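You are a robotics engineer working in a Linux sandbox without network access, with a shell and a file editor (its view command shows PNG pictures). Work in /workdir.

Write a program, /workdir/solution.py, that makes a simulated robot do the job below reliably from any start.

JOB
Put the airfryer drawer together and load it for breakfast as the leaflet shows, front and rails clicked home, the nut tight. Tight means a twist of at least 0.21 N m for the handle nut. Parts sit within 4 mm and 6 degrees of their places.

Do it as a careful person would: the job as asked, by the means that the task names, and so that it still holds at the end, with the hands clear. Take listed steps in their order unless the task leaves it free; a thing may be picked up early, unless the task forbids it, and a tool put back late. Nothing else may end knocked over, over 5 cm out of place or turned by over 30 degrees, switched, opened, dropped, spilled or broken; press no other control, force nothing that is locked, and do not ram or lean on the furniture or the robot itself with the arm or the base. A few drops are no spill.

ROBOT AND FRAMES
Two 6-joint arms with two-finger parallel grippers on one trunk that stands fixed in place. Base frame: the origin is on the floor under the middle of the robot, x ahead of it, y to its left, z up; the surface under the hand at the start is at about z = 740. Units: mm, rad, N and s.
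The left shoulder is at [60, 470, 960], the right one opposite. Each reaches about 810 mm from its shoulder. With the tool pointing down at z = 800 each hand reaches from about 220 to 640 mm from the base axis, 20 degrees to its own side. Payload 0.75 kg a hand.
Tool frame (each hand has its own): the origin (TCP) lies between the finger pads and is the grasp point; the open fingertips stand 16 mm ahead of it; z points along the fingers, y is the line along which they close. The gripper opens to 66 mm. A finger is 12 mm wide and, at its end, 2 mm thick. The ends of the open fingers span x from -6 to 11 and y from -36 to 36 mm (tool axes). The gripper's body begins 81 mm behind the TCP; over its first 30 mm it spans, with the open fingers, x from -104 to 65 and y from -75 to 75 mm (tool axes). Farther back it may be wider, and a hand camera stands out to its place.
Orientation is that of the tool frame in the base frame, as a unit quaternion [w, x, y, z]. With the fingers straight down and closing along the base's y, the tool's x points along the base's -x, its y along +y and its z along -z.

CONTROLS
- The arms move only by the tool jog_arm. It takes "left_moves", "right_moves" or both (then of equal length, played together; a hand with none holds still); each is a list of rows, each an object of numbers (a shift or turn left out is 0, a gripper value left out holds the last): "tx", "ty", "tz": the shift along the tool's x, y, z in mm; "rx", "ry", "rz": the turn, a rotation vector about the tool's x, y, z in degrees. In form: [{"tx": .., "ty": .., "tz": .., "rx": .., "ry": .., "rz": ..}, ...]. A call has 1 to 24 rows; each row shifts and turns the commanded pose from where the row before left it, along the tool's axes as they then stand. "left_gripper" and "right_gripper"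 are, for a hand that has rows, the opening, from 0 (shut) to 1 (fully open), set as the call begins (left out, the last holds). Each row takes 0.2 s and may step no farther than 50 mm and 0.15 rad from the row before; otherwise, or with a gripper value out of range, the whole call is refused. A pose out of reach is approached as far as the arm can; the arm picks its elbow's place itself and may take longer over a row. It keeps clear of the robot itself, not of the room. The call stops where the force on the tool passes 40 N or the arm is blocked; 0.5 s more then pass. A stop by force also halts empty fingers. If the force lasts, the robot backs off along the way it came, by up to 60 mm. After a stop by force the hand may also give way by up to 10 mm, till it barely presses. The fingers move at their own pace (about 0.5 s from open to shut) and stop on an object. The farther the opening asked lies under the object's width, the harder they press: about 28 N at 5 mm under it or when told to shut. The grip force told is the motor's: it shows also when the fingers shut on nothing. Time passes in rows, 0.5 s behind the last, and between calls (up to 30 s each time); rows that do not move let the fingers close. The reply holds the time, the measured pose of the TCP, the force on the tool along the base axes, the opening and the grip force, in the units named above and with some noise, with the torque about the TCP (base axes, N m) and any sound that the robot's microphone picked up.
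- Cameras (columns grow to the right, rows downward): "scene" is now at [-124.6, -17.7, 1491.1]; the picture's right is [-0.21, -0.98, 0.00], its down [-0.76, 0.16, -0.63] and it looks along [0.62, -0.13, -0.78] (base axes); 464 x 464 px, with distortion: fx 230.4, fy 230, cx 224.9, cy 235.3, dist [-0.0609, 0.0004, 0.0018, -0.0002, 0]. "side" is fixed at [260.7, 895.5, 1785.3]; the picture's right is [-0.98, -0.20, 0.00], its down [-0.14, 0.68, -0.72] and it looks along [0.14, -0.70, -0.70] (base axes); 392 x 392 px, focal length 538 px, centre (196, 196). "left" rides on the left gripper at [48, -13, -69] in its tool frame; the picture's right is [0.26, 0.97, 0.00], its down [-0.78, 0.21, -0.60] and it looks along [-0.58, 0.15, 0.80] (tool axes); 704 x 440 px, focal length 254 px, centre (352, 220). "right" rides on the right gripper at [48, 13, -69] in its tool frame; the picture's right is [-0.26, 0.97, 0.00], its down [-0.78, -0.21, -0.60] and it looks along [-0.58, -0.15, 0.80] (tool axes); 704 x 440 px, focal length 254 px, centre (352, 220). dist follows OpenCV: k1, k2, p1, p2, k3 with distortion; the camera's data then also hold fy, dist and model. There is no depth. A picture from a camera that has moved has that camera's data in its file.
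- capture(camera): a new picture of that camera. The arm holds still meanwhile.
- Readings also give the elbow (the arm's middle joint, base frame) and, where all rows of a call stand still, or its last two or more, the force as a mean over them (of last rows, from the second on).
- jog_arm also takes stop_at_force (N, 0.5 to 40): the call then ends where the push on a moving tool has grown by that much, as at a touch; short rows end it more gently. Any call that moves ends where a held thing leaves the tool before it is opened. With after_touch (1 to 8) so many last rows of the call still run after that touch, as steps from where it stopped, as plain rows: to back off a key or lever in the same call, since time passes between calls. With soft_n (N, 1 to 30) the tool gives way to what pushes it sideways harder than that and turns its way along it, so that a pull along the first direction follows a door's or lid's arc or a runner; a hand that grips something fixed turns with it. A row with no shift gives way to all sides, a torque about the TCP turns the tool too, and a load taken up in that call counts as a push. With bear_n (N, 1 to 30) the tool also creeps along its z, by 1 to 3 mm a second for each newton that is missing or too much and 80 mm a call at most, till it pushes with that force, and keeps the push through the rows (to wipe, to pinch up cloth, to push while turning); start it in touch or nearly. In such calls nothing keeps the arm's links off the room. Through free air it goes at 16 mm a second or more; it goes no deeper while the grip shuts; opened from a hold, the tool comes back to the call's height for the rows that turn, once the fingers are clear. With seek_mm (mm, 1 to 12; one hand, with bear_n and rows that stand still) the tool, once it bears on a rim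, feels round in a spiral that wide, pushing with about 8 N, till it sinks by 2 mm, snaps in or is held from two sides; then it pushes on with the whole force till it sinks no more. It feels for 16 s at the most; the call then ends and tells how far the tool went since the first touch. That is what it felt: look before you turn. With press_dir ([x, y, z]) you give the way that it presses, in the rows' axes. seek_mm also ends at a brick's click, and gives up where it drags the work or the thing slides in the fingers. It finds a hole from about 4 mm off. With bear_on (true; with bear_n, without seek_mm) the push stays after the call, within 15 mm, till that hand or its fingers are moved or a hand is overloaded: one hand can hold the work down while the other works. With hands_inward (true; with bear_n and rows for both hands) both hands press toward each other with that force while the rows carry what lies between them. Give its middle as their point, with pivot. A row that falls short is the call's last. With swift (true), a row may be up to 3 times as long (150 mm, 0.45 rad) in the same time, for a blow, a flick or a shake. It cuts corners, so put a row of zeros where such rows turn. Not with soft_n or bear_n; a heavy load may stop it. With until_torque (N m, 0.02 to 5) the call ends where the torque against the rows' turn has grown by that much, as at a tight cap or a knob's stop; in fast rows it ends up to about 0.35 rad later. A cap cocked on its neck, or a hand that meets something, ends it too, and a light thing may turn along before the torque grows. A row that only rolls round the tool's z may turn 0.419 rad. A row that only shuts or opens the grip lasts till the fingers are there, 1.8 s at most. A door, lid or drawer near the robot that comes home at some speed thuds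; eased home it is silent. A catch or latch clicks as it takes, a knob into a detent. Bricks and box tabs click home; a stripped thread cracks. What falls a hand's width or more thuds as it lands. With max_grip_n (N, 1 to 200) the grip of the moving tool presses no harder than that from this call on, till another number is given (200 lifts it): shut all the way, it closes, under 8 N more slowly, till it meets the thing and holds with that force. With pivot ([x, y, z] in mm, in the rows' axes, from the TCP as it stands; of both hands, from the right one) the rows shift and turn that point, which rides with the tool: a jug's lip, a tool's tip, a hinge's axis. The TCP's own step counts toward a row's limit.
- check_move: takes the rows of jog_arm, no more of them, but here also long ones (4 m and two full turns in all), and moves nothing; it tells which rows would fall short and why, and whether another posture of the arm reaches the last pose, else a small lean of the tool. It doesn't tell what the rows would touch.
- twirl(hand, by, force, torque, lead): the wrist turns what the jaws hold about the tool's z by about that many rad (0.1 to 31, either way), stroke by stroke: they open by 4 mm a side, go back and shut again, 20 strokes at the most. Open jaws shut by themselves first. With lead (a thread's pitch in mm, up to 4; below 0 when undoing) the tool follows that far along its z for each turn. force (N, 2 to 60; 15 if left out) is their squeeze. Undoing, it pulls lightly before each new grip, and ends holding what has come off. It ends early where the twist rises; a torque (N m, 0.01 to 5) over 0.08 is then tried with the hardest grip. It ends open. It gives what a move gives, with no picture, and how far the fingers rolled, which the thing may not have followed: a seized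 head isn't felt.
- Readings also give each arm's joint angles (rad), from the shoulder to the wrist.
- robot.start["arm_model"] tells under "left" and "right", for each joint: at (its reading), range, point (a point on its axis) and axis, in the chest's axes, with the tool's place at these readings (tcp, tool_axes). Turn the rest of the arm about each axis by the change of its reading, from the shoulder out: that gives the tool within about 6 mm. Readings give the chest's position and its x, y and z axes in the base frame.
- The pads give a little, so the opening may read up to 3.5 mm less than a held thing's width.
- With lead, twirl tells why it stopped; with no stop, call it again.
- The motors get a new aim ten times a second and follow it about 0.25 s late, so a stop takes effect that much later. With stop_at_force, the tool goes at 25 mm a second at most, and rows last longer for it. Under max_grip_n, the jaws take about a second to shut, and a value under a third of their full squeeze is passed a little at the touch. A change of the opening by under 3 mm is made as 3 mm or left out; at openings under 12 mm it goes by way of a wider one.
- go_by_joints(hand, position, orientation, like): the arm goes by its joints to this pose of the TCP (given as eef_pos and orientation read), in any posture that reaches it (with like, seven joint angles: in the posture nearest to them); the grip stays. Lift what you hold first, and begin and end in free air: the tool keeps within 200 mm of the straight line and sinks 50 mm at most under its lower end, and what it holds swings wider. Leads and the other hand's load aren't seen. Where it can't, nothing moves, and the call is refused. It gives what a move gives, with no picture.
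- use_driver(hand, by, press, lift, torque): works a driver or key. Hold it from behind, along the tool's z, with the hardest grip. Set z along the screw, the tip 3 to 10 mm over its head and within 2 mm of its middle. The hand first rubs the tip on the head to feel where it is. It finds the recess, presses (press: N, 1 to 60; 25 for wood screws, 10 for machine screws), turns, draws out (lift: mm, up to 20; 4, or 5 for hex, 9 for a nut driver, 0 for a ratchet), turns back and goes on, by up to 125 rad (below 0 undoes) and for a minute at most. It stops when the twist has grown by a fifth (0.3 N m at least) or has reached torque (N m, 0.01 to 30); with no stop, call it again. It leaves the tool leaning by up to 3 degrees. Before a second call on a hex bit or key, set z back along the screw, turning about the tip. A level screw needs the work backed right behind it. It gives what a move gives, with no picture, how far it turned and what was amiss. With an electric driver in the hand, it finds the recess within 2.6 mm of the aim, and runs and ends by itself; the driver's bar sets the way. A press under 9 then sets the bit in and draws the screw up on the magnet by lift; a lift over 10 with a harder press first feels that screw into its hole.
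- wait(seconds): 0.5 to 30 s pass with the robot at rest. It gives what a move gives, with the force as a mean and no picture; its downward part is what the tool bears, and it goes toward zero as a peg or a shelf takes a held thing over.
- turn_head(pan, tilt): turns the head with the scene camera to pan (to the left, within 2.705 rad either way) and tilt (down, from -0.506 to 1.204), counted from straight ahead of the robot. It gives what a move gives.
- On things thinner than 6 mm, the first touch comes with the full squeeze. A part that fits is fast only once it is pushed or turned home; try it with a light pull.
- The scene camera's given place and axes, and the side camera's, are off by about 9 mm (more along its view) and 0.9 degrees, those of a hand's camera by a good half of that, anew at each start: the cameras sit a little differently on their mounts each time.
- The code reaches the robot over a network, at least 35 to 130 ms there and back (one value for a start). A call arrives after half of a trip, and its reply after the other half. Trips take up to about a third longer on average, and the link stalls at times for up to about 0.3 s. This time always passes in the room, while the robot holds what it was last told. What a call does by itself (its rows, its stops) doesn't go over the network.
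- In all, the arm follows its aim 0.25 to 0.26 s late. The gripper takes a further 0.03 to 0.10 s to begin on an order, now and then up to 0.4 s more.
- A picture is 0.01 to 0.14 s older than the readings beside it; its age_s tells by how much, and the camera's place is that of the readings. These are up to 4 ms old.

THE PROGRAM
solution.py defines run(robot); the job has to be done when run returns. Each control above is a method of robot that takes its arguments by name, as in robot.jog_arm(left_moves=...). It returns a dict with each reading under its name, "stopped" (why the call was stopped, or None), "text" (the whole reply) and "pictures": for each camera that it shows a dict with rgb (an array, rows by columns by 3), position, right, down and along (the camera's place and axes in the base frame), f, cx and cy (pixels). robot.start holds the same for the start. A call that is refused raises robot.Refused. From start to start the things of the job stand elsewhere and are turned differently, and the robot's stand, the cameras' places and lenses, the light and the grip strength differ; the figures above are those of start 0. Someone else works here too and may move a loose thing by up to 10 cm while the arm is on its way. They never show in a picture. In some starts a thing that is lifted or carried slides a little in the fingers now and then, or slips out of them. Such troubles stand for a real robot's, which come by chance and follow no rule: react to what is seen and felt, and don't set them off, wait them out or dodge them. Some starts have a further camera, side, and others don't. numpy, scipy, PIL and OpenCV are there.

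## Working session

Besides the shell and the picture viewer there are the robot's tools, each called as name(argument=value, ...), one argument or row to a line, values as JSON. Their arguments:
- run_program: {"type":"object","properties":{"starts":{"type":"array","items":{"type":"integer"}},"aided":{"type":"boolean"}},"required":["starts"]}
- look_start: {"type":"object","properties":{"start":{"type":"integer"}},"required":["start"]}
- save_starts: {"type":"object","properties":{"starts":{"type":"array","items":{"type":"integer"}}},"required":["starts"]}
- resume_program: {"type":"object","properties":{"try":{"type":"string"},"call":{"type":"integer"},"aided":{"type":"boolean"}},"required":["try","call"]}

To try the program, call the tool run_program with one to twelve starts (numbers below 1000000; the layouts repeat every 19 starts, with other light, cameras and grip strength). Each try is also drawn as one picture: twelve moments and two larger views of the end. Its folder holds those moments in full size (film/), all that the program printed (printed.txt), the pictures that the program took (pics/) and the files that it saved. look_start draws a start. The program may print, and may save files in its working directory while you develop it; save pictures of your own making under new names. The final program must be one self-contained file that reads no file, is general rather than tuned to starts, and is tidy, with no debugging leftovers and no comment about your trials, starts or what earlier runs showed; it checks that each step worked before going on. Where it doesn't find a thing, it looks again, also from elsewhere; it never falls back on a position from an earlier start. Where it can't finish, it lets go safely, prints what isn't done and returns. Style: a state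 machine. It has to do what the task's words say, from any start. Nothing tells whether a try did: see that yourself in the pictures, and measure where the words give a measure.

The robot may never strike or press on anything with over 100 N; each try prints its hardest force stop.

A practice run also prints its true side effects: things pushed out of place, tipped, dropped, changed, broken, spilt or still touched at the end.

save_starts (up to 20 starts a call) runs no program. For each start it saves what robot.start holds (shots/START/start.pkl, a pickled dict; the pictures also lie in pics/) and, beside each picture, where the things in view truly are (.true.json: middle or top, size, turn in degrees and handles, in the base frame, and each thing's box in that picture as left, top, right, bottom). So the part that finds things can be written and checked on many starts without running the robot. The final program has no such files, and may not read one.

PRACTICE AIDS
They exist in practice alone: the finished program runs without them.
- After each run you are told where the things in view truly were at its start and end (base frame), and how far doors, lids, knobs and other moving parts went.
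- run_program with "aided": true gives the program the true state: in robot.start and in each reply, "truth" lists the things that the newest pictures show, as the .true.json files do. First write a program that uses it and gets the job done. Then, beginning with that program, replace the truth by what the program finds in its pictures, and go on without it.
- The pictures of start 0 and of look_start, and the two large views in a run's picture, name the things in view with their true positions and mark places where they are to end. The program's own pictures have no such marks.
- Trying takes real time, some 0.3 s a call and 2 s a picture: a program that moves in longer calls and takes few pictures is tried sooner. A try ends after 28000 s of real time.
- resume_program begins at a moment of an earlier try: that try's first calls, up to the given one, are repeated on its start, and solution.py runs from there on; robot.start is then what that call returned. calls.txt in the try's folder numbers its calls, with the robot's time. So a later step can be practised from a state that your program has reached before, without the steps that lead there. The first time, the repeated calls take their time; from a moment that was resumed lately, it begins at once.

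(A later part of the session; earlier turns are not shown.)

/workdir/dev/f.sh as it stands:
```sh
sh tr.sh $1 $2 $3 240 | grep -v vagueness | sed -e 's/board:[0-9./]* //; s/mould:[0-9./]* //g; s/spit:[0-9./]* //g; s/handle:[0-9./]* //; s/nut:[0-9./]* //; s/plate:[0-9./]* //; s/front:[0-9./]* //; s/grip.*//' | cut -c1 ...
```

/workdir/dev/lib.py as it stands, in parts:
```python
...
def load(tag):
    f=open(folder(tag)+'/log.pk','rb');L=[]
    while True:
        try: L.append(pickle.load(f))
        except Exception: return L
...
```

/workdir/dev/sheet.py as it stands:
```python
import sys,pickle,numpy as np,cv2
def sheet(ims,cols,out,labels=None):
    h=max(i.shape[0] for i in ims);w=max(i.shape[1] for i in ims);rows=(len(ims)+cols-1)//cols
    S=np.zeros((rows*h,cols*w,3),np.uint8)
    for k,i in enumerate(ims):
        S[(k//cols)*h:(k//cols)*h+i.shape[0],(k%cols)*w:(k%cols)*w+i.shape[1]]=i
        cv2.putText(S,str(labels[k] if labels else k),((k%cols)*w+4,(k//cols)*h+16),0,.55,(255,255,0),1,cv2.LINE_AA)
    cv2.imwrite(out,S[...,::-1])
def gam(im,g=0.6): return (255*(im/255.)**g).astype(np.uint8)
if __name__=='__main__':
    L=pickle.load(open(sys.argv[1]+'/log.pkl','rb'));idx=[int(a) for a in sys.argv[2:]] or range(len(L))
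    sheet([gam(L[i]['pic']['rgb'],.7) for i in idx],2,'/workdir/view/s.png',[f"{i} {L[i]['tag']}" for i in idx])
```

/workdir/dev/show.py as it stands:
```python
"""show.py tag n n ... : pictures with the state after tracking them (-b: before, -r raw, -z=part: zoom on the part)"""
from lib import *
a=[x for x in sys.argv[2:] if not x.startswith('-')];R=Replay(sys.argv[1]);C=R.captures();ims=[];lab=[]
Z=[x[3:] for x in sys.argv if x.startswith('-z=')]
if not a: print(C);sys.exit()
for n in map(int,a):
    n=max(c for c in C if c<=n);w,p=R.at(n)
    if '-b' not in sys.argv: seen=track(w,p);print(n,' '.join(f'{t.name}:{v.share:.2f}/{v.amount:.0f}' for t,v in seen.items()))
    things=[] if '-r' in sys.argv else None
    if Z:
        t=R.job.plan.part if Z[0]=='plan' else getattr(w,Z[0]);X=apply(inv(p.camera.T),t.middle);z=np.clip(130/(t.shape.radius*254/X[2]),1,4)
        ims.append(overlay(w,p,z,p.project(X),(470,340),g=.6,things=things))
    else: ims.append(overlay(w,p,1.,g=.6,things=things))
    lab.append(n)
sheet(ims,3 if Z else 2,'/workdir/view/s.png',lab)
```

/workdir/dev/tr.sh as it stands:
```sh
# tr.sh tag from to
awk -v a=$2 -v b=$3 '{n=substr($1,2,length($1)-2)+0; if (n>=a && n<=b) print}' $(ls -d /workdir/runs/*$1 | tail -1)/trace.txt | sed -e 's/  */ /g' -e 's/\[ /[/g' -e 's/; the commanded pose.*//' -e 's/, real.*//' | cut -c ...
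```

```bash
cd /workdir/dev; sh f.sh 050_start400 50 346 | grep -v "look\|sink" | cut -c1-140; echo; sh f.sh 050_start404 50 346 | grep -v "look\|sink" | cut -c1-140
```

```text
[57] == arrange (146 s
[57] == fetch rail cost 1.6 right tilt 0 at [0. 0. 11.] to [623. -456.6] (146 s
[72] closed 10.0 [-0.7 0. 0.7] rot[0. -0.2 0. ]
[74] == set_down rail (183 s
[83] == arrange (202 s
[83] == drag (202 s
[95] closed 2.8 [0.6 0. -0.7] rot[0. 0.2 -0. ]
[123] == search pan (257 s
[126] == arrange (262 s
[126] == fetch front cost 2.3 right tilt -10 at [0. 0. 76.] final (262 s
[139] closed 19.6 [2.1 0. 2. ] rot[0. 0.2 -0. ]
[141] == fit_in front (288 s
[147] == insert (299 s
[164] == push_home (316 s
[165] jog_arm: None snap
[168] == release (320 s
[170] jog_arm: stopped in row 8 (right hand): the force on the tool passed its limit at 40 N (the readings are from after the 
[170] == check (329 s
[172] sits front [-0.2 0. 0.4] rot[-0.4 -0.4 -0. ]
[172] == fetch handle cost 1.0 right tilt -10 at [32. 0. 9.] final (329 s
[176] jog_arm: stopped in row 5 (right hand): the force on the tool passed its limit at 40 N (the readings are from after the 
[176] !! fetch: the right hand was stopped on its way: stopped in row 5 (right hand): the force on the tool passed its limit at 40 N (the re
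[176] == recover (346 s
[177] == fetch handle cost 1.0 right tilt -10 at [32. 0. 9.] final (348 s
[180] !! fetch: the handle is not where it was
[180] == recover (359 s
[180] == search pan (359 s
[183] == search pan (368 s
[190] == search pan (390 s
[190] == survey (390 s
[211] == search pan (461 s
[211] == survey (461 s
[233] == find_ledge (544 s
[233] == search nut (544 s
[235] == search nut (551 s
[237] == search nut (563 s
[237] == survey (563 s
[259] == search pan (643 s
[261] == search handle (649 s
[263] == search handle (653 s
[268] == search handle (674 s
[268] == survey (674 s
[287] == find_ledge (730 s
[287] !! decide: there is no way to put the handle in
[287] == recover (730 s
[287] == arrange (730 s
[287] == drag (730 s
[298] closed 2.9 [0.2 -0. -0.4] rot[-0. -0.3 0. ]
[342] == search pan (799 s
[345] == arrange (805 s
[345] !! decide: there is no way to put the handle in
[345] == recover (805 s
[345] == arrange (805 s
[345] !! decide: there is no way to put the handle in
[345] == recover (805 s
[345] == arrange (805 s
[345] !! decide: there is no way to put the handle in
[345] == recover (805 s
[345] == arrange (805 s
[345] !! decide: there is no way to put the handle in
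[345] == recover (805 s
[345] == arrange (805 s
[345] !! decide: there is no way to put the handle in
[345] == recover (805 s
[345] == arrange (805 s
[345] !! decide: there is no way to put the handle in
[345] == recover (805 s
[346] JUDGE 14/14 seen, worst 466.2 handle[-163 -93 -65]y179t0 plate[214 -198 -14]y-19t0 mould[223 61 -14]y0t0 mould[349 -50 -14]y0t0 mould[

[55] == arrange (147 s
[55] == fetch rail cost 3.8 right tilt -10 at [40. 2.5 13. ] > 10 to [456.3 220.7] (147 s
[64] closed 25.0 [-1.5 0. 0.4] rot[0. -0.4 0. ]
[66] == hand_over rail (170 s
[77] closed 9.8 [0.5 0. -0.2] rot[-0. 0.4 -0. ]
[81] == set_down rail (201 s
[89] == arrange (216 s
[89] == drag (216 s
[101] closed 2.7 [-1.7 0. 0.3] rot[0. -0.2 0. ]
[123] == search pan (266 s
[126] == arrange (272 s
[126] == fetch front cost 2.3 right tilt 0 at [0. 0. 76.] final (272 s
[131] !! fetch: the front is no longer before the fingers
[131] == recover (284 s
[132] == search front (289 s
[135] == search front (292 s
[141] == search front (312 s
[141] == survey (312 s
[160] == find_ledge (372 s
[160] !! decide: there is no way to put the front in
[160] == recover (372 s
[160] == arrange (372 s
[160] == drag (372 s
[175] closed 2.7 [0.6 -0. -0.3] rot[-0. 0.2 0. ]
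[183] == search pan (422 s
[186] == arrange (429 s
[186] == fetch rail cost 7.1 right tilt 10 at [40. 0. 11.] > -40 to [614.4 136.2] (429 s
[201] closed 9.8 [0.4 0. -0.1] rot[0. 0.2 -0. ]
[203] == hand_over rail (472 s
[219] closed 9.9 [0.4 0. 0.6] rot[0. 0.2 0. ]
[224] == set_down rail (515 s
[232] == search front (530 s
[236] == search front (540 s
[242] == search front (560 s
[242] == survey (560 s
[262] == find_ledge (622 s
[262] == search front (622 s
[262] == survey (622 s
[282] == find_ledge (692 s
[287] == search front (712 s
[287] == survey (712 s
[306] == find_ledge (768 s
[306] == search front (768 s
[306] == survey (768 s
[327] == find_ledge (836 s
[327] == arrange (836 s
[327] Traceback (most recent call last):
[328] JUDGE 14/14 seen, worst 436.0 handle[-149 261 -55]y178t0 plate[-92 -362 -8]y-27t4 mould[-40 -117 -4]y0t0 mould[197 -279 -4]y0t0 mould[
```

```bash
cd /workdir; cat src/j_grasp.py src/k_plan.py
```

```text
# ---------------------------------------------------------------- ways to hold the parts

PAD = np.array([1.5, 0., 10.])


class Grasp:
    """The tool's pose in a part's frame, with the pads on point and closing along across.

    The fingers lean by tilt from the direction toward. Only some grasps serve to put the part into its seat;
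    some have one finger inside the part, and in some the fingertips bear on a step of it. Some take the part askew
    about its x, and it turns straight as they shut."""

    def __init__(self, point, across, toward, tilt, width, spare, cost=0., squeeze=200., seats=True, inside=False, bears=False,
                 askew=0.):
        along = rot(across * tilt * DEG) @ toward
        R = np.c_[np.cross(across, along), across, along]
        self.T, self.point = pose(point - R @ PAD, R), np.array(point, float)
        self.take = pose(self.point) @ pose(R=rx(askew * DEG)) @ pose(-self.point) @ self.T
        self.width, self.opening, self.squeeze, self.seats = width, min(OPEN, width + spare), squeeze, seats
        self.release, self.inside, self.bears, self.tilt = width + 9, inside, bears, tilt
        self.cost = cost + (tilt / 40) ** 2 + abs(askew) / 15


def pinches(points, directions, width, spare, toward=(-UP,), most=50, cost=lambda point: 0., **how):
    return [Grasp(point, k * across, way, tilt, width, spare, cost(point), **how) for point in points for across in directions
            for way in toward for k in (1, -1) for tilt in range(-most, most + 1, 10)]


AROUND = [rz(a * DEG) @ EX for a in range(0, 180, 15)]
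HANDLE_END = pinches([(68, 0, 10)], [EY], 24.4, 18, cost=lambda p: 1.5, seats=False)
GRASPS = {
    'pan': (pinches([(x, k * 78.5, 64) for x in (0, -50, 50) for k in (1, -1)], [EY], 3., 22, cost=lambda p: abs(p[0]) / 80)
            + pinches([(k * 93.5, y, 64) for y in (0, -40, 40) for k in (1, -1)], [EX], 3., 22, cost=lambda p: abs(p[1]) / 80)),
    'front': (pinches([(0, y, 76) for y in (0, -20, 20)], [EX], 19.6, 14, cost=lambda p: abs(p[1]) / 20)
              + pinches([(25, 0, 34)], [EY], 27., 16, [ry(-15 * DEG) @ -EX], seats=False)),
    'handle': [grasp for askew in (0, -18, 18) for grasp in
               pinches([(32, 0, 9), (32, 0, 13)], [EY], 24.4, 16, cost=lambda p: (p[2] - 9) / 6, askew=askew)] + HANDLE_END,
    'nut': pinches([(0, 0, 10)], AROUND, 29.4, 16, most=30),
    'plate': pinches([(0, 0, 39)], [EX], 7.8, 20) + pinches([(0, 0, 39)], [EY], 29.2, 18, cost=lambda p: .3),
    'mould': [grasp for a in range(0, 360, 15) for R in [rz(a * DEG)] for grasp in
              pinches([R @ (21.1, 0, 33)], [R @ ry(6 * DEG) @ EX], 4., 16, [R @ ry(6 * DEG) @ -UP], 30, inside=True)],
    'rail': (pinches([(x, 0, 11) for x in (0, -40, 40)], [EY], 11., 16, cost=lambda p: abs(p[0]) / 25)
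             + pinches([(0, 0, 14)], [EY], 11., 9, cost=lambda p: 1.)
             + pinches([(0, 0, 24.5)], [EY], 3.8, 14, cost=lambda p: 2.5, bears=True)
             + [grasp for k in (1, -1) for grasp in
                pinches([(x, k * 2.5, 13) for x in (0, -40, 40)], [UP], 26., 14, [-k * EY], 40, seats=False)]),
    'spit': pinches([(0, y, .5) for y in (0, -20, 20)], [EX], 22., 10, cost=lambda p: abs(p[1]) / 20, squeeze=4.)}


def strain(hand, T):
    """How awkward it is for a hand to be at each of many poses; infinite where it can't."""
    arm = hand.arm
    q = arm.solve(T) - hand.known.x[hand.offset]
    span, trunk = np.maximum(arm.span(q), arm.stretch(T) - 4), np.full(T.shape[:-2], np.inf)
    usable = (span < REACH - 5) & np.all((q > JOINT_LOW + .1) & (q < JOINT_HIGH - .1), -1)
    near = usable & (np.minimum(T[..., 0, 3], T[..., 0, 3] - 170 * T[..., 0, 2]) < 320)
    trunk[near] = arm.trunk_gap(T[near])
    cost = ((np.maximum(0, span - 540) / 50) ** 2 + (np.maximum(0, span - 570) / 12) ** 2 + (np.maximum(0, 30 - trunk) / 12) ** 2
            + (q[..., 3] / 1.5) ** 2 + (q[..., 5] / 2.8) ** 4 + (np.maximum(0, .6 - q[..., 4]) / .3) ** 2)
    return np.where(usable & (trunk > 0), cost + 2 * hand.misgivings(T), np.inf)


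def backed(T, way):
    return T @ pose((0, 0, -way))
# ---------------------------------------------------------------- planning how a part gets to its place

REGRASP = 3.
FAN = np.array([rz(a)[:2, 0] for a in np.arange(16) * np.pi / 8], np.float32)


class Plan:
    """A hand takes a part with a grasp, perhaps passes it on at a meeting, and it ends at target."""

    def __init__(self, cost, part, hand, grasp, twin, target, meeting=None, second=None):
        self.cost, self.part, self.hand, self.grasp, self.start = cost, part, hand, grasp, part.T @ twin
        self.target, self.meeting, self.second, self.final = target, meeting, second, False


def cheapest(*plans):
    return min((plan for plan in plans if plan), key=lambda plan: plan.cost, default=None)


def in_order(costs, most):
    """The indices of the lowest finite costs, the lowest first."""
    order = np.argsort(costs, axis=None)[:most]
    return zip(*np.unravel_index(order[np.isfinite(costs.ravel()[order])], costs.shape))


def efforts(hand, grasps, poses, rise, taking=False):
    """For each pose of a part and each grasp, how awkward it is to hold or take the part there, and so high above."""
    T = np.asarray(poses)[:, None] @ np.array([grasp.take if taking else grasp.T for grasp in grasps])
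    costs, near = np.full(T.shape[:2], np.inf), hand.arm.stretch(T) < REACH
    costs[near] = strain(hand, T[near])
    if rise:
        costs[near] += np.where(np.isfinite(strain(hand, lifted(T[near], rise))), 0, np.inf)
    return costs


def try_seats(world):
    """Notes for each seat the cost of each grasp, by the room that the parts before it leave to the fingers."""
    near = [(world.pan.shape, np.eye(4))]
    for part in world.leaflet:
        T, costs = part.seat.on(np.eye(4)), []
        for grasp in GRASPS[part.kind.name]:
            room = min(least_gap(hand_bodies(backed(T @ grasp.T, way), grasp.release), near, 6., 1.) for way in (0, 25))
            costs.append(grasp.cost + (6 - room) / 4 if grasp.seats and room >= 1 else np.inf)
        part.seat.costs = np.array(costs)
        near.append((part.shape, T))


def seating_efforts(hand, part, seats, chosen=True):
    """For each pose of its seat and each chosen grasp, how awkward it is to put a part in."""
    grasps, usable = GRASPS[part.kind.name], np.flatnonzero(np.isfinite(part.seat.costs) & chosen)
    costs = np.full((len(seats), len(grasps)), np.inf)
    costs[:, usable] = efforts(hand, [grasps[g] for g in usable], seats, part.seat.entry + 22)
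    return costs + part.seat.costs


def tightness(world, hand, part, T, grasp, near, taking=False):
    """A cost for how little room the fingers have to take or leave a part at T; infinite if there is none."""
    room, tool, width = (6., T @ grasp.take, grasp.opening) if taking else (6., T @ grasp.T, grasp.release)
    for way in (0, 25):
        bodies = hand.bodies(backed(tool, way), width)
        room = least_gap(bodies, near, room, .5)
        if room < .5 or not world.clear(bodies, [(world.board.shape, world.board.T)] + [(part.shape, T)] * (not grasp.inside), .2):
            return np.inf
    return (6 - room) / 4


def neighbours(world, part):
    return world.obstacles(but=(part, world.board), hands=())


def takes(world, part, hand):
    """For each grasp, the cost of taking a part from where it lies, and the twin of its pose that serves best."""
    grasps, twins, known, near = GRASPS[part.kind.name], part.kind.twins, {}, neighbours(world, part)
    if part.carried:
        return np.array([0 if grasp is hand.grasp else np.inf for grasp in grasps]), twins[:1] * len(grasps)
    costs = .5 * efforts(hand, grasps, part.T @ np.array(twins), 35, taking=True)
    for k, g in zip(*np.nonzero(np.isfinite(costs))):
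        key = np.round(twins[k] @ grasps[g].take + .0123, 2).tobytes()
        if key not in known:
            known[key] = tightness(world, hand, part, part.T @ twins[k], grasps[g], near, taking=True)
        costs[k, g] += known[key]
    return costs.min(0), [twins[k] for k in costs.argmin(0)]


def plan_direct(world, part, starts, targets, ends):
    """The best way for one hand; starts holds what takes tells, and ends the costs by target and grasp, for each hand."""
    grasps, near, best = GRASPS[part.kind.name], neighbours(world, part), None
    for hand, (costs, twins) in starts.items():
        total = costs + ends[hand]
        for t, g in in_order(total, 250):
            if best and total[t, g] >= best.cost:
                break
            cost = total[t, g] + tightness(world, hand, part, targets[t], grasps[g], near)
            if np.isfinite(cost):
                best = cheapest(best, Plan(cost, part, hand, grasps[g], twins[g], targets[t]))
    return best


def meetings(part):
    """Poses of a part in the air between the hands."""
    return np.array([pose((x, 0, 960), rz(yaw * DEG) @ ry(pitch * DEG) @ rx(roll * DEG)) @ pose(-part.kind.middle)
                     for x in (330, 400) for yaw in range(0, 360, 30) for pitch in (-25, 0, 25) for roll in range(0, 360, 45)])


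def plan_handover(world, part, starts, targets, ends):
    """The best way on which one hand passes a part to the other."""
    grasps, places, near, best = GRASPS[part.kind.name], meetings(part), neighbours(world, part), None
    there = {hand: efforts(hand, grasps, places, 0) for hand in world.hands.values()}
    tips, wrists = np.array([(grasp.point, apply(grasp.T, (-20, 0, -100))) for grasp in grasps]).swapaxes(0, 1)
    crowded = (np.linalg.norm(tips - tips[:, None], axis=2) < 30) | (np.linalg.norm(wrists - wrists[:, None], axis=2) < 155)
    for giver, (costs, twins) in starts.items():
        taker = world.other(giver)
        giving, taking = there[giver] + costs, there[taker] + ends[taker].min(0) + REGRASP
        pairs = np.array([(column[:, None] + taking).min(0) for column in giving.T])
        for a, b in in_order(np.where(crowded, np.inf, pairs), 1500):
            if best and pairs[a, b] >= best.cost:
                break
            first, second = grasps[a], grasps[b]
            place = places[np.argmin(giving[:, a] + taking[:, b])]
            if all(least_gap(giver.bodies(backed(place @ first.T, one), first.opening),
                             taker.bodies(backed(place @ second.T, other), second.opening), 12, 12) >= 12
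                   for one, other in ((0, 0), (0, 30), (30, 0))):
                for t, in in_order(ends[taker][:, b], 10):
                    cost = (pairs[a, b] + ends[taker][t, b] - ends[taker][:, b].min()
                            + tightness(world, taker, part, targets[t], second, near))
                    if np.isfinite(cost):
                        best = cheapest(best, Plan(cost, part, giver, first, twins[a], targets[t], place, second))
    return best


def plan_way(world, part, starts, targets, ends):
    plan = plan_direct(world, part, starts, targets, ends)
    if part.kind.passable and (plan is None or plan.cost > REGRASP + 1):
        plan = cheapest(plan, plan_handover(world, part, starts, targets, ends))
    return plan


def ground(corners, step=12.):
    """Points all over the ground that lies under a convex body."""
    rim = cv2.convexHull(corners[:, :2].astype(np.float32))[:, 0].astype(float)
    edge = np.vstack([np.linspace(a, b, int(np.linalg.norm(b - a) / step) + 2)[:-1] for a, b in zip(rim, np.roll(rim, -1, 0))])
    points = np.vstack([edge.mean(0) + (edge - edge.mean(0)) * share for share in (1, .66, .33)])
    return points[np.unique(np.round(points / step * 2), axis=0, return_index=True)[1]]


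def grounds(world, but):
    """The ground that each loose part takes up, and the rack."""
    taken = {part: ground(apply(part.T, part.shape.all)) for part in world.parts
             if part.found and part is not but and not part.rides_on(but) and not part.carried}
    taken[world.board] = ground(apply(world.board.T, np.vstack(world.board.shape.corners[1:])))
    return taken


def ground_gaps(corners, poses, points):
    """How far the ground under a convex body keeps from points, in each of many upright poses."""
    reach = (corners[:, :2] @ FAN.T).max(0).astype(np.float32)
    gaps = []
    for T in np.array_split(poses, len(poses) * len(points) // 20000 + 1):
        local = ((points - T[:, None, :2, 3]) @ T[:, :2, :2]).astype(np.float32)
        gaps.append((np.tensordot(FAN, local, (1, 2)) - reach[:, None, None]).max(0).min(1))
    return np.concatenate(gaps)


def free_spots(world, part, reserved):
    """Upright poses of a part on the board that are clear of the others and of reserved ground, and a cost for each."""
    B, taken = world.board.T, [reserved, *grounds(world, part).values()]
    corners = .75 * box(*np.c_[part.shape.low, part.shape.high].ravel())
    draws, found = world.rng.uniform(-1, 1, (4000, 3)) * [*BOARD_HALF, np.pi], []
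    for scatter in (1., .5, 0.):
        seen_as = nudged(part.kind.rests[0][0], np.c_[draws[:, :2], np.zeros((len(draws), 3)), draws[:, 2]])
        on_board = corners @ seen_as[:, :2, :3].transpose(0, 2, 1) + seen_as[:, None, :2, 3]
        usable = np.all(np.abs(on_board) < BOARD_HALF - 10, (1, 2)) & ((B @ seen_as)[:, 0, 3] < 630)
        draws, poses = draws[usable], B @ seen_as[usable]
        room = np.min([ground_gaps(part.shape.all, poses, points) for points in taken], 0)
        found += [(T, np.square(max(0, 45 - gap) / 18)) for T, gap in zip(poses, room) if gap > 12]
        if len(found) > 300:
            break
        best = draws[distinct(draws * [1, 1, part.shape.radius], room, 30, 60)]
        draws = np.repeat(best, 25, 0) + world.rng.normal(size=(25 * len(best), 3)) * scatter * [15, 15, .25]
    if part.carried and part.came_from is not None:
        found.append((part.came_from, 8.))
    found = sorted(found, key=lambda spot: spot[1])[:400]
    return np.array([T for T, _ in found]), np.array([cost for _, cost in found])


def plan_aside(world, part, starts, seatings, reserved, station):
    """The best way to set a part down upright where it is out of the way, and easily taken once the pan is at its station."""
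    spots, costs = free_spots(world, part, reserved)
    if not len(spots):
        return None
    grasps, hands = GRASPS[part.kind.name], list(starts)
    there = {hand: .5 * efforts(hand, grasps, spots, 35) for hand in hands}
    by_detour = min(each.min() for each in seatings.values()) + 2 * REGRASP
    onward = np.array([there[hand] + np.minimum(seatings[hand], by_detour) for hand in hands])
    near = [(world.pan.shape, station)] + [(other.shape, other.seat.on(station)) for other in world.leaflet[:world.leaflet.index(part)][:2]]
    for k, spot in enumerate(spots):
        costs[k] += next((onward[h, k, g] for h, g in in_order(onward[:, k], 8)
                          if least_gap(hands[h].bodies(spot @ grasps[g].take, grasps[g].opening), near, 12., 12.) >= 12), np.inf)
    from_above = [grasp.cost if grasp.T[2, 2] < -.3 else np.inf for grasp in grasps]
    return plan_way(world, part, starts, spots, {hand: there[hand] + from_above + costs[:, None] for hand in hands})


def plan_clearing(world, part, way, wanted=()):
    """The best way to take a part out of the way on which the pan is to be dragged, and off other ground that is wanted."""
    starts = {hand: takes(world, part, hand) for hand in world.hands.values()}
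    seatings = {hand: np.minimum(seating_efforts(hand, part, [part.seat.on(way[-1])]), 20) for hand in starts}
    reserved = np.vstack([ground(apply(T, world.pan.shape.all), 25) for T in way] + [drawer_ground(way[-1], part), *wanted])
    return plan_aside(world, part, starts, seatings, reserved, way[-1])


def plan_fitting(world, part):
    """The best way to put a part into its seat, or else somewhere from where it can be put there."""
    starts, near = {hand: takes(world, part, hand) for hand in world.hands.values()}, neighbours(world, part)
    seatings = {hand: seating_efforts(hand, part, [part.seat.T]) for hand in starts}
    for hand, costs in seatings.items():
        for g in np.flatnonzero(np.isfinite(costs)):
            costs[0, g] += np.inf if np.isinf(tightness(world, hand, part, part.seat.T, GRASPS[part.kind.name][g], near)) else 0
    plan = plan_way(world, part, starts, [part.seat.T], seatings)
    if plan:
        plan.final = True
    if part.detours < 6 and (plan is None or plan.cost > REGRASP + min(costs.min() for costs in seatings.values()) + 1):
        detour = plan_aside(world, part, starts, seatings, drawer_ground(world.pan.T, part), world.pan.T)
        if detour:
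            detour.cost += REGRASP + 2 * part.detours
        plan = cheapest(plan, detour)
    return plan


def plan_making_room(world, part):
    """The best way to take away one of the nearest loose parts without which there would be a way for this one."""
    others = [other for other in world.parts if other.found and other.parent is None and other.detours < 4
              and other not in (part, world.pan, *world.spits)]
    plan, hidden = None, []
    for other in sorted(others, key=lambda other: np.linalg.norm(other.middle - part.middle)):
        hidden.append(other)
        other.found = False
        plan = plan_fitting(world, part)
        if plan:
            break
    for other in hidden:
        other.found = True
    if plan is None:
        return None
    wanted = [ground(apply(T, part.shape.all)) for T in (plan.start, plan.target)]
    hidden.sort(key=lambda other: ground_gaps(other.shape.all, other.T[None], np.vstack(wanted))[0])
    return next(filter(None, (plan_clearing(world, other, [world.pan.T], wanted) for other in hidden[:3])), None)


# ---------------------------------------------------------------- planning where the pan goes

DRAWER = np.vstack([box(-95, 118, -85, 85, 0, 1), box(118, 222, -20, 20, 0, 1)])
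STRIDE, SWING, FIRST_DRAG, SECOND_DRAG = 20., 15 * DEG, 1.2, 14.
CLEARING = {'rail': 1., 'mould': 2., 'nut': 2., 'handle': 2.5, 'front': 9., 'plate': 5., 'spit': 30., 'board': 99.}
DETOUR = {'rail': .5, 'mould': 3., 'nut': 3., 'handle': 3., 'front': 4., 'plate': 8., 'spit': 6.}


def elbow_room(part):
    """How far a loose part should lie from the drawer."""
    return 42. if part.kind.name == 'rail' else 16.


def drawer_ground(T, part):
    """The ground on which a part is not to be put with the drawer at T."""
    return ground(apply(T, (DRAWER[:, None] + np.c_[FAN, np.zeros(len(FAN))] * (elbow_room(part) - 8)).reshape(-1, 3)))


def nut_grips(seat):
    """The two poses of the tool from which the nut is turned, with the fingers clear of the front."""
    return np.array([seat @ pose((0, 0, 13), rz(a) @ DOWN) @ pose(-PAD * UP) for a in (np.pi, 0)])


def fitting_costs(world, part, poses):
    """How awkward it would be to put a part in with the pan in each of many poses, with one grasp or by a detour."""
    seats, least, direct, anyhow = part.seat.on(poses), part.seat.costs.min(), [], []
    hands = sorted(world.hands.values(), key=lambda hand: np.linalg.norm(hand.arm.shoulder - part.middle))
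    all_round = part.kind.period == 0 or not part.found
    for hand in hands[:1] if all_round else hands:
        taking = np.where(part.seat.costs < least + 1.05, 0, np.inf) if all_round else takes(world, part, hand)[0]
        seating = seating_efforts(hand, part, seats, np.isfinite(taking) | (part.seat.costs < least + 1.05))
        direct.append((taking + seating).min(1))
        anyhow.append(seating.min(1))
    return np.minimum(np.min(direct, 0), np.min(anyhow, 0) + DETOUR[part.kind.name] * (1 + part.stuck)) - least


def station_costs(world, poses):
    """How awkward the work that is left would be with the pan in each of many poses. It may be dragged on before it is loaded."""
    building, costs = (sum((np.minimum(fitting_costs(world, part, poses), 25 * (1 + part.stuck)) * (1.5 if part.seat.feel else 1)
                            for part in parts if not part.seated), np.zeros(len(poses)))
                       for parts in (world.leaflet[:3], world.leaflet[3:]))
    if not world.nut_tight:
        grips = nut_grips(world.nut.seat.on(poses))
        turning = np.min([strain(hand, grips).min(0) for hand in world.hands.values()], 0)
        costs = np.minimum(costs, costs.min() + SECOND_DRAG + (costs - costs.min()) / 20) + building + np.minimum(turning, 30)
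    seen_as = inv(world.board.T) @ poses
    pressed = np.array([(112, 0, 0), (-70, 78, 0), (70, 78, 0), (-70, -78, 0), (70, -78, 0)])[:, None]
    beyond = np.abs(np.sum(seen_as[:, :2, :3] * pressed[:, None], -1) + seen_as[:, :2, 3]) - BOARD_HALF
    return costs + np.maximum(beyond.max((0, 2)) + 4, 0) / 3


def plan_drag(world, fixed, reluctance, hemmed=None):
    """The way on which the pan is best dragged to where both hands can work in it, or else away from a part that it
    hems in, and the parts that are in that way."""
    pan, start = world.pan, world.pan.T
    origin = np.r_[start[:2, 3], yaw_of(start)]
    xs = range(min(0, int((355 - origin[0]) / STRIDE)), max(3, int((520 - origin[0]) / STRIDE) + 1))
    ys = range(min(-3, int((-160 - origin[1]) / STRIDE)), max(3, int((160 - origin[1]) / STRIDE)) + 1)
    nodes = list(itertools.product(xs, ys, range(24)))
    index, places = {node: k for k, node in enumerate(nodes)}, origin + np.array(nodes) * [STRIDE, STRIDE, SWING]
    poses = nudged(pose((0, 0, BOARD_TOP)), np.c_[places[:, :2], np.zeros((len(nodes), 3)), places[:, 2]])
    first, taken = index[0, 0, 0], grounds(world, pan)
    body = np.vstack([apply(inv(start) @ thing.T, thing.shape.all) for thing in world.things if thing is pan or thing.rides_on(pan)])
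    gone = np.linalg.norm(places[:, :2] - origin[:2], axis=1) + 100 * np.abs(wrap(places[:, 2] - origin[2]))
    gaps = np.array([ground_gaps(body, poses, points) for points in taken.values()])
    blocked, narrow = gaps < np.minimum(16, gaps[:, first, None] - 1 + .05 * gone), np.clip(1 - gaps / 36, 0, 1)
    behind = np.max((inv(world.board.T) @ poses)[:, 1] @ np.c_[body, np.ones(len(body))].T, 1)
    allowed = (behind < max(behind[first] + 5, BOARD_HALF[1] + 40)) & (places[:, 0] < max(origin[0], 600) + 1)
    if hemmed:
        stations = np.flatnonzero(gaps[list(taken).index(hemmed)] > 45)
        endings, crowded = dict.fromkeys(stations, 0.), dict(zip(stations, blocked[:, stations].T))
    else:
        stations = np.flatnonzero((places[:, 0] < 480) & (np.abs(places[:, 1]) < 100) | (np.arange(len(nodes)) == first))
        endings = dict(zip(stations, station_costs(world, poses[stations])))
        crowded = dict(zip(stations, np.array([ground_gaps(DRAWER, poses[stations], points) < elbow_room(thing)
                                               for thing, points in taken.items()]).T))
    prices = np.array([CLEARING['board' if thing in (*fixed, hemmed) else thing.kind.name] for thing in taken])
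    queue, reached, best = [(0., first, first, np.zeros(len(taken), bool))], {}, (np.inf, first, np.zeros(len(taken), bool))
    offers = {first: 0.}
    while queue and queue[0][0] < best[0]:
        cost, k, before, moved = heapq.heappop(queue)
        if k in reached:
            continue
        reached[k] = before
        if k in endings:
            total = cost + endings[k] + prices @ (crowded[k] & ~moved)
            best = (total, k, moved | crowded[k]) if total < best[0] else best
        for step in itertools.product((-1, 0, 1), repeat=3):
            n = index.get((nodes[k][0] + step[0], nodes[k][1] + step[1], (nodes[k][2] + step[2]) % 24))
            if n is not None and n not in reached and allowed[n]:
                far = 1 + max(0, places[n, 0] - 450) / 80
                offer = (cost + .04 * np.hypot(step[0], step[1]) + .07 * far * abs(step[2]) + reluctance * (k == first)
                         + prices @ (blocked[:, n] & ~moved) + .15 * narrow[:, n] @ ~moved)
                if offer < offers.get(n, np.inf):
                    offers[n] = offer
                    heapq.heappush(queue, (offer, n, k, moved | blocked[:, n]))
    way = [best[1]]
    while way[-1] != first:
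        way.append(reached[way[-1]])
    blockers = [thing for thing, moved in zip(taken, best[2]) if moved and thing not in (*fixed, hemmed)]
    return poses[way[::-1]], sorted(blockers, key=lambda thing: -CLEARING[thing.kind.name])


def close_by(pan, part):
    return ground_gaps(pan.shape.all, pan.T[None], ground(apply(part.T, part.shape.all)))[0] < 42


def plan_pull(world, way):
    """The hand and the grasp that take the pan farthest along its way, and the part of the way that they cover."""
    pan, near, options = world.pan, neighbours(world, world.pan), []
    for hand in world.hands.values():
        grasps = GRASPS['pan']
        costs = efforts(hand, grasps, way, 5) + [grasp.cost for grasp in grasps]
        costs[0, np.isinf(efforts(hand, grasps, way[:1], 35)[0])] = np.inf
        rolls = hand.arm.solve(way[:, None] @ np.array([grasp.T for grasp in grasps]))
        costs[1:][np.abs(np.diff(rolls, axis=0)).max(2) > .8] = np.inf
        worst = np.maximum.accumulate(costs)
        merits = .5 * worst - np.arange(len(way))[:, None] * 4 / len(way)
        for k, g in in_order(merits[1:], 400):
            options.append((merits[k + 1, g], len(options), hand, grasps[g], k + 2))
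    for _, _, hand, grasp, n in sorted(options):
        if all(np.isfinite(tightness(world, hand, pan, T, grasp, near, taking=True)) for T in way[:n]):
            return hand, grasp, way[1:n]
    raise Trouble('neither hand can get hold of the pan')
```

```bash
cd /workdir/dev; export OMP_NUM_THREADS=1 OPENBLAS_NUM_THREADS=1 PYTHONPATH=.:$PYTHONPATH; sh tr.sh 050_start400 160 181 230; cat > tmp.py <<'EOF'
from lib import *
L=load('050_start400')
for e in L:
    if 163<=e[0]<=181:
        r=e[3]
        if e[1]=='jog_arm':
            print(e[0],round(r['clock'],1),{k:(v if 'moves' not in k else len(v)) for k,v in e[2].items()},r['right_eef_pos'],r['right_grip_width'],r['right_wrist_force'],str(r['stopped'])[:250])
        else: print(e[0],e[1],e[2],[(t['name'],t['centre'],t['yaw'],t['tilt']) for t in r.get('truth',[]) if t['name'] in('fryer pan','drawer front')])
EOF
python3 tmp.py; python3 show.py 050_start400 167 171 172 177 -r
```

```text
[162] sink 27:-0.4,0.1,0.8 24:-0.8,-0.2,0.3 21:-0.8,1.1,2.6 18:-0.8,0.3,-0.1 15:-1.0,0.1,0.4 12:-0.8,-0.1,0.1 9:-0.8,0.7,-0.8 6:-1.1,0.4,-0.2 3:-0.6,0.4,-0.6 0:-0.6,0.4,2.2 -3:-0.6,0.8,5.1
[163] look r front:0.81/62 seat [-0.9 5.4 2.3] rot[-0.2 0.1 1.9] grip [2.4 0.1 2.9] rot[0.9 -0.4 -0.3] w19.6
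[164] look l board:0.85/50 pan:0.73/52 mould:0.68/29 seat [-0.5 1.8 3.5] rot[-0.4 0. 1.2]
[164] == push_home (316 s
[165] jog_arm: None snap
[167] look r front:0.81/76 seat [-1.8 6.1 2.4] rot[-0.8 0.2 2.7] grip [2.5 0.1 3.1] rot[0.9 -0.7 -0.2] w19.6
[168] look l board:0.84/51 pan:0.70/48 mould:0.68/29 seat [-1.7 2.4 3.4] rot[-0.9 0.3 2.2]
[168] == release (320 s
[170] jog_arm: stopped in row 8 (right hand): the force on the tool passed its limit at 40 N (the readings are from after the 
[170] == check (329 s
[171] look l board:0.84/51 pan:0.70/54 mould:0.68/29 
[172] look r front:0.79/88 
[172] sits front [-0.2 0. 0.4] rot[-0.4 -0.4 -0. ]
[172] == fetch handle cost 1.0 right tilt -10 at [32. 0. 9.] final (329 s
[176] jog_arm: stopped in row 5 (right hand): the force on the tool passed its limit at 40 N (the readings are from after the 
[176] !! fetch: the right hand was stopped on its way: stopped in row 5 (right hand): the force on the tool passed its limit at 40 N (the readings are from after the stop)
[176] == recover (346 s
[177] == fetch handle cost 1.0 right tilt -10 at [32. 0. 9.] final (348 s
[180] look r board:0.59/41 pan:0.37/29 front:0.12/82 plate:0.85/39 handle:0.40/64 
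[180] !! fetch: the handle is not where it was
[180] == recover (359 s
[180] == search pan (359 s
163 capture {'camera': 'right'} [('fryer pan', [442.0, -25.0, 789.0], -54.0, 0), ('drawer front', [506.0, -114.0, 801.0], -54.0, 0)]
164 capture {'camera': 'left'} [('fryer pan', [442.0, -25.0, 789.0], -54.0, 0), ('drawer front', [507.0, -114.0, 801.0], -54.0, 0)]
165 319.2 {'right_moves': 8, 'bear_n': 16.0, 'press_dir': [0.17619897908424195, 0.016209472750914666, 0.9842210995314054]} [499.7, -98.4, 840.7] 19.5 [-5.9, -2.6, 17.0] None
166 go_by_joints {'hand': 'right', 'position': [506.717141374435, -95.52163685663018, 859.1908489975514], 'orientation': [0.11492706463562878, -0.3251542445372997, 0.9385334202632958, -0.014883081753982457], 'like': [0.73776402694964, 0.7790322120515689, 0.0, 1.0548364560731531, -0.1309688234513198, 1.110162503683922, 0.11739717292938602]} [('fryer pan', [442.0, -25.0, 789.0], -54.0, 0), ('drawer front', [506.0, -114.0, 800.0], -54.0, 0)]
167 capture {'camera': 'right'} [('fryer pan', [442.0, -25.0, 789.0], -54.0, 0), ('drawer front', [506.0, -114.0, 800.0], -54.0, 0)]
168 capture {'camera': 'left'} [('fryer pan', [442.0, -25.0, 789.0], -54.0, 0), ('drawer front', [506.0, -114.0, 800.0], -54.0, 0)]
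169 326.9 {'right_moves': 1, 'right_gripper': 0.7515151515151516, 'max_grip_n': 200.0} [502.1, -101.8, 841.1] 29.3 [-3.3, -3.1, -0.7] None
170 329.0 {'right_moves': 9} [490.2, -115.7, 850.9] 29.3 [0.6, 0.7, 0.4] stopped in row 8 (right hand): the force on the tool passed its limit at 40 N (the readings are from after the stop); the commanded pose is now the measured one
171 capture {'camera': 'left'} [('fryer pan', [428.0, -40.0, 796.0], -54.0, 3), ('drawer front', [492.0, -128.0, 809.0], -54.0, 3)]
172 capture {'camera': 'right'} [('fryer pan', [428.0, -40.0, 794.0], -54.0, 2), ('drawer front', [492.0, -129.0, 807.0], -54.0, 2)]
173 337.5 {'left_moves': 24} [490.0, -117.2, 847.1] 29.4 [-0.3, -1.3, -2.8] None
174 338.6 {'left_moves': 2} [489.9, -117.3, 846.9] 29.4 [-0.8, -0.9, -2.6] None
175 344.2 {'right_moves': 1, 'right_gripper': 0.6121212121212121, 'max_grip_n': 200.0} [489.9, -117.6, 846.0] 29.5 [-3.7, -4.5, -4.1] None
176 345.9 {'right_moves': 20} [487.4, -128.5, 852.6] 29.5 [-10.1, -9.9, -5.4] stopped in row 5 (right hand): the force on the tool passed its limit at 40 N (the readings are from after the stop); the commanded pose is now the measured one
177 348.1 {'right_moves': 8} [487.8, -127.4, 906.3] 29.5 [-5.9, -5.8, -12.8] None
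178 354.3 {'right_moves': 1, 'right_gripper': 0.6121212121212121, 'max_grip_n': 200.0} [488.1, -126.9, 908.2] 29.5 [0.9, 1.6, -10.1] None
179 358.8 {'right_moves': 18} [434.8, -237.1, 878.3] 40.2 [0.0, -3.0, 12.2] None
180 capture {'camera': 'right'} [('fryer pan', [320.0, -237.0, 796.0], 3.0, 8), ('drawer front', [427.0, -232.0, 823.0], 3.0, 8)]
181 362.4 {'right_moves': 1, 'right_gripper': 1.0, 'max_grip_n': 200.0} [438.5, -237.3, 879.6] 64.6 [2.4, -2.4, 11.3] None
167 board:0.86/18 pan:0.69/16 front:0.81/76
171 board:0.81/52 pan:0.32/52 front:0.25/20 nut:0.68/9 teal mould:0.68/29
172 board:0.85/22 pan:0.83/20 front:0.65/94
172 board:0.85/22 pan:0.83/20 front:0.65/94
```

View /workdir/view/s.png

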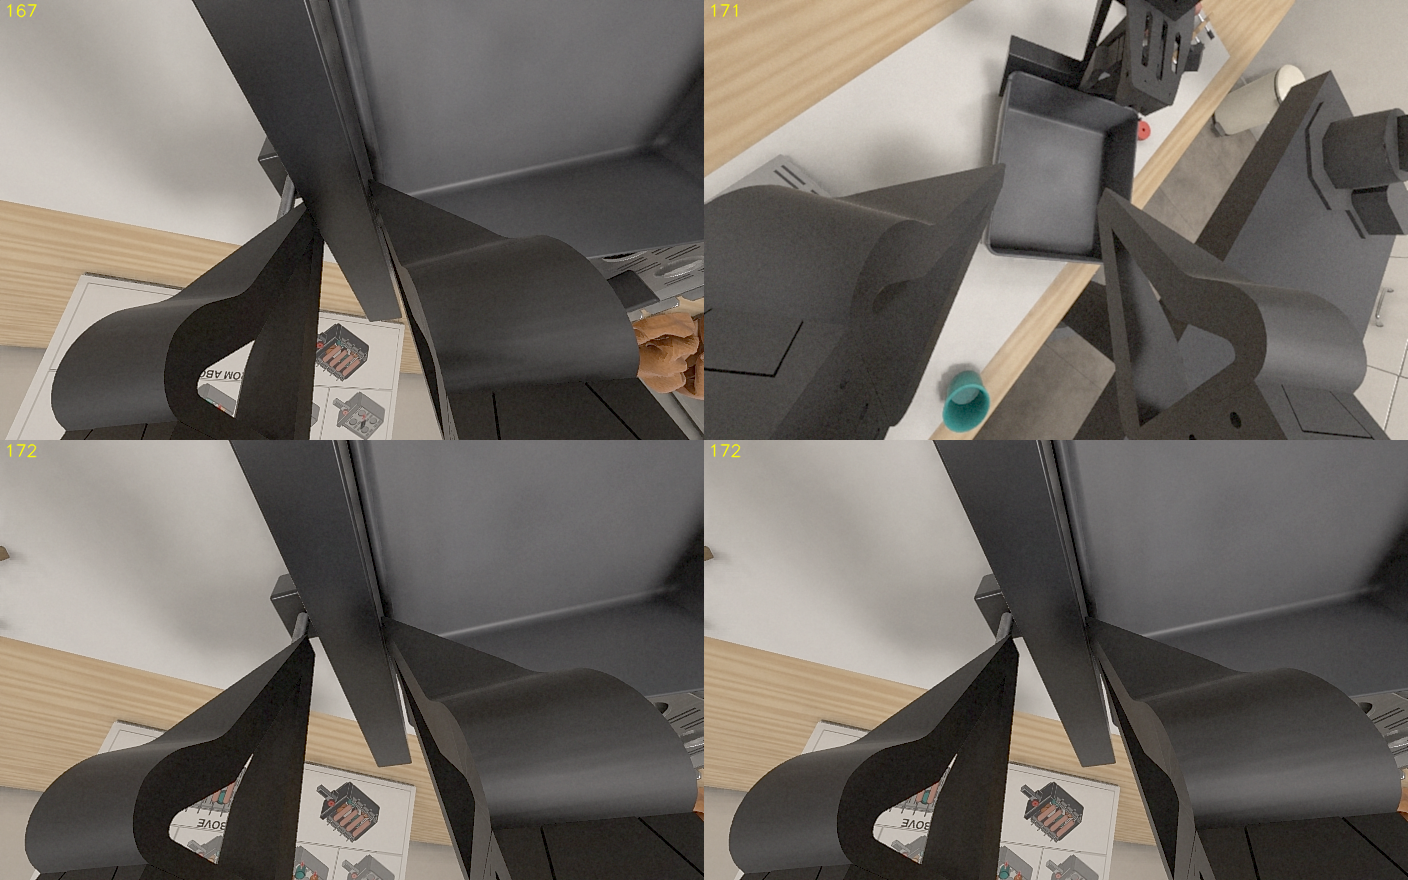

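```bash
cd /workdir/dev; export OMP_NUM_THREADS=1 OPENBLAS_NUM_THREADS=1 PYTHONPATH=.:$PYTHONPATH; sh tr.sh 050_start404 120 162 200; cat > tmp.py <<'EOF'
from lib import *
L=load('050_start404');last=None
for e in L:
    r=e[3]
    t=[(t['centre'],t['yaw'],t['tilt']) for t in r.get('truth',[]) if t['name'] in('drawer front',)]
    if t and t!=last: print(e[0],e[1],t);last=t
EOF
python3 tmp.py; python3 show.py 050_start404 129 131 135 141
```

```text
[121] look r pan:0.73/53 grip [-3.7 -0.1 0.8] rot[-0.3 0.9 -0.6] w2.9
[123] == search pan (266 s
[126] look r board:0.85/26 pan:0.80/86 plate:0.82/57 handle:0.79/33 rail:0.78/45 rail:0.80/40 
[126] == arrange (272 s
[126] == fetch front cost 2.3 right tilt 0 at [0. 0. 76.] final (272 s
[129] look r board:0.85/28 pan:0.61/29 front:0.83/69 spit:0.75/30 spit:0.79/31 spit:0.79/31 spit:0.79/27 rail:0.79/39 
[131] look r front:0.14/88 spit:0.80/27 spit:0.80/30 rail:0.82/32 
[131] !! fetch: the front is no longer before the fingers
[131] == recover (284 s
[132] == search front (289 s
[135] look r board:0.82/65 pan:0.69/53 front:0.06/53 plate:0.83/31 spit:0.81/27 handle:0.81/38 rail:0.74/53 
[135] == search front (292 s
[141] look l board:0.73/57 pan:0.62/74 handle:0.73/32 rail:0.76/43 
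[141] == search front (312 s
[141] == survey (312 s
[160] == find_ledge (372 s
[160] !! decide: there is no way to put the front in
[160] == recover (372 s
[160] == arrange (372 s
[160] == drag (372 s
0 start [([541.0, -204.0, 790.0], -91.0, 0)]
130 jog_arm [([553.0, -97.0, 772.0], 134.0, 107)]
176 jog_arm [([558.0, -101.0, 772.0], 137.0, 107)]
178 jog_arm [([576.0, -111.0, 772.0], 135.0, 107)]
180 jog_arm [([581.0, -113.0, 772.0], 133.0, 107)]
181 capture [([581.0, -113.0, 772.0], 132.0, 107)]
129 board:0.85/28 pan:0.61/29 front:0.83/69 nut:0.79/12 teal mould:0.69/8 orange mould:0.79/11 spit:0.75/30 spit:0.79/31 spit:0.79/31 spit:0.79/27 handle:0.83/13 rail:0.79/39 rail:0.82/21
131 board:0.80/12 pan:0.66/14 front:0.14/88 nut:0.82/13 spit:0.84/16 spit:0.80/27 spit:0.80/30 rail:0.82/32
135 board:0.82/65 pan:0.69/53 front:0.06/53 plate:0.83/31 nut:0.83/11 teal mould:0.70/9 spit:0.81/24 spit:0.81/23 spit:0.81/20 spit:0.81/27 handle:0.81/38 rail:0.74/53 rail:0.83/16
141 board:0.73/57 pan:0.62/74 nut:0.78/15 teal mould:0.69/13 spit:0.69/14 handle:0.73/32 rail:0.76/43
```

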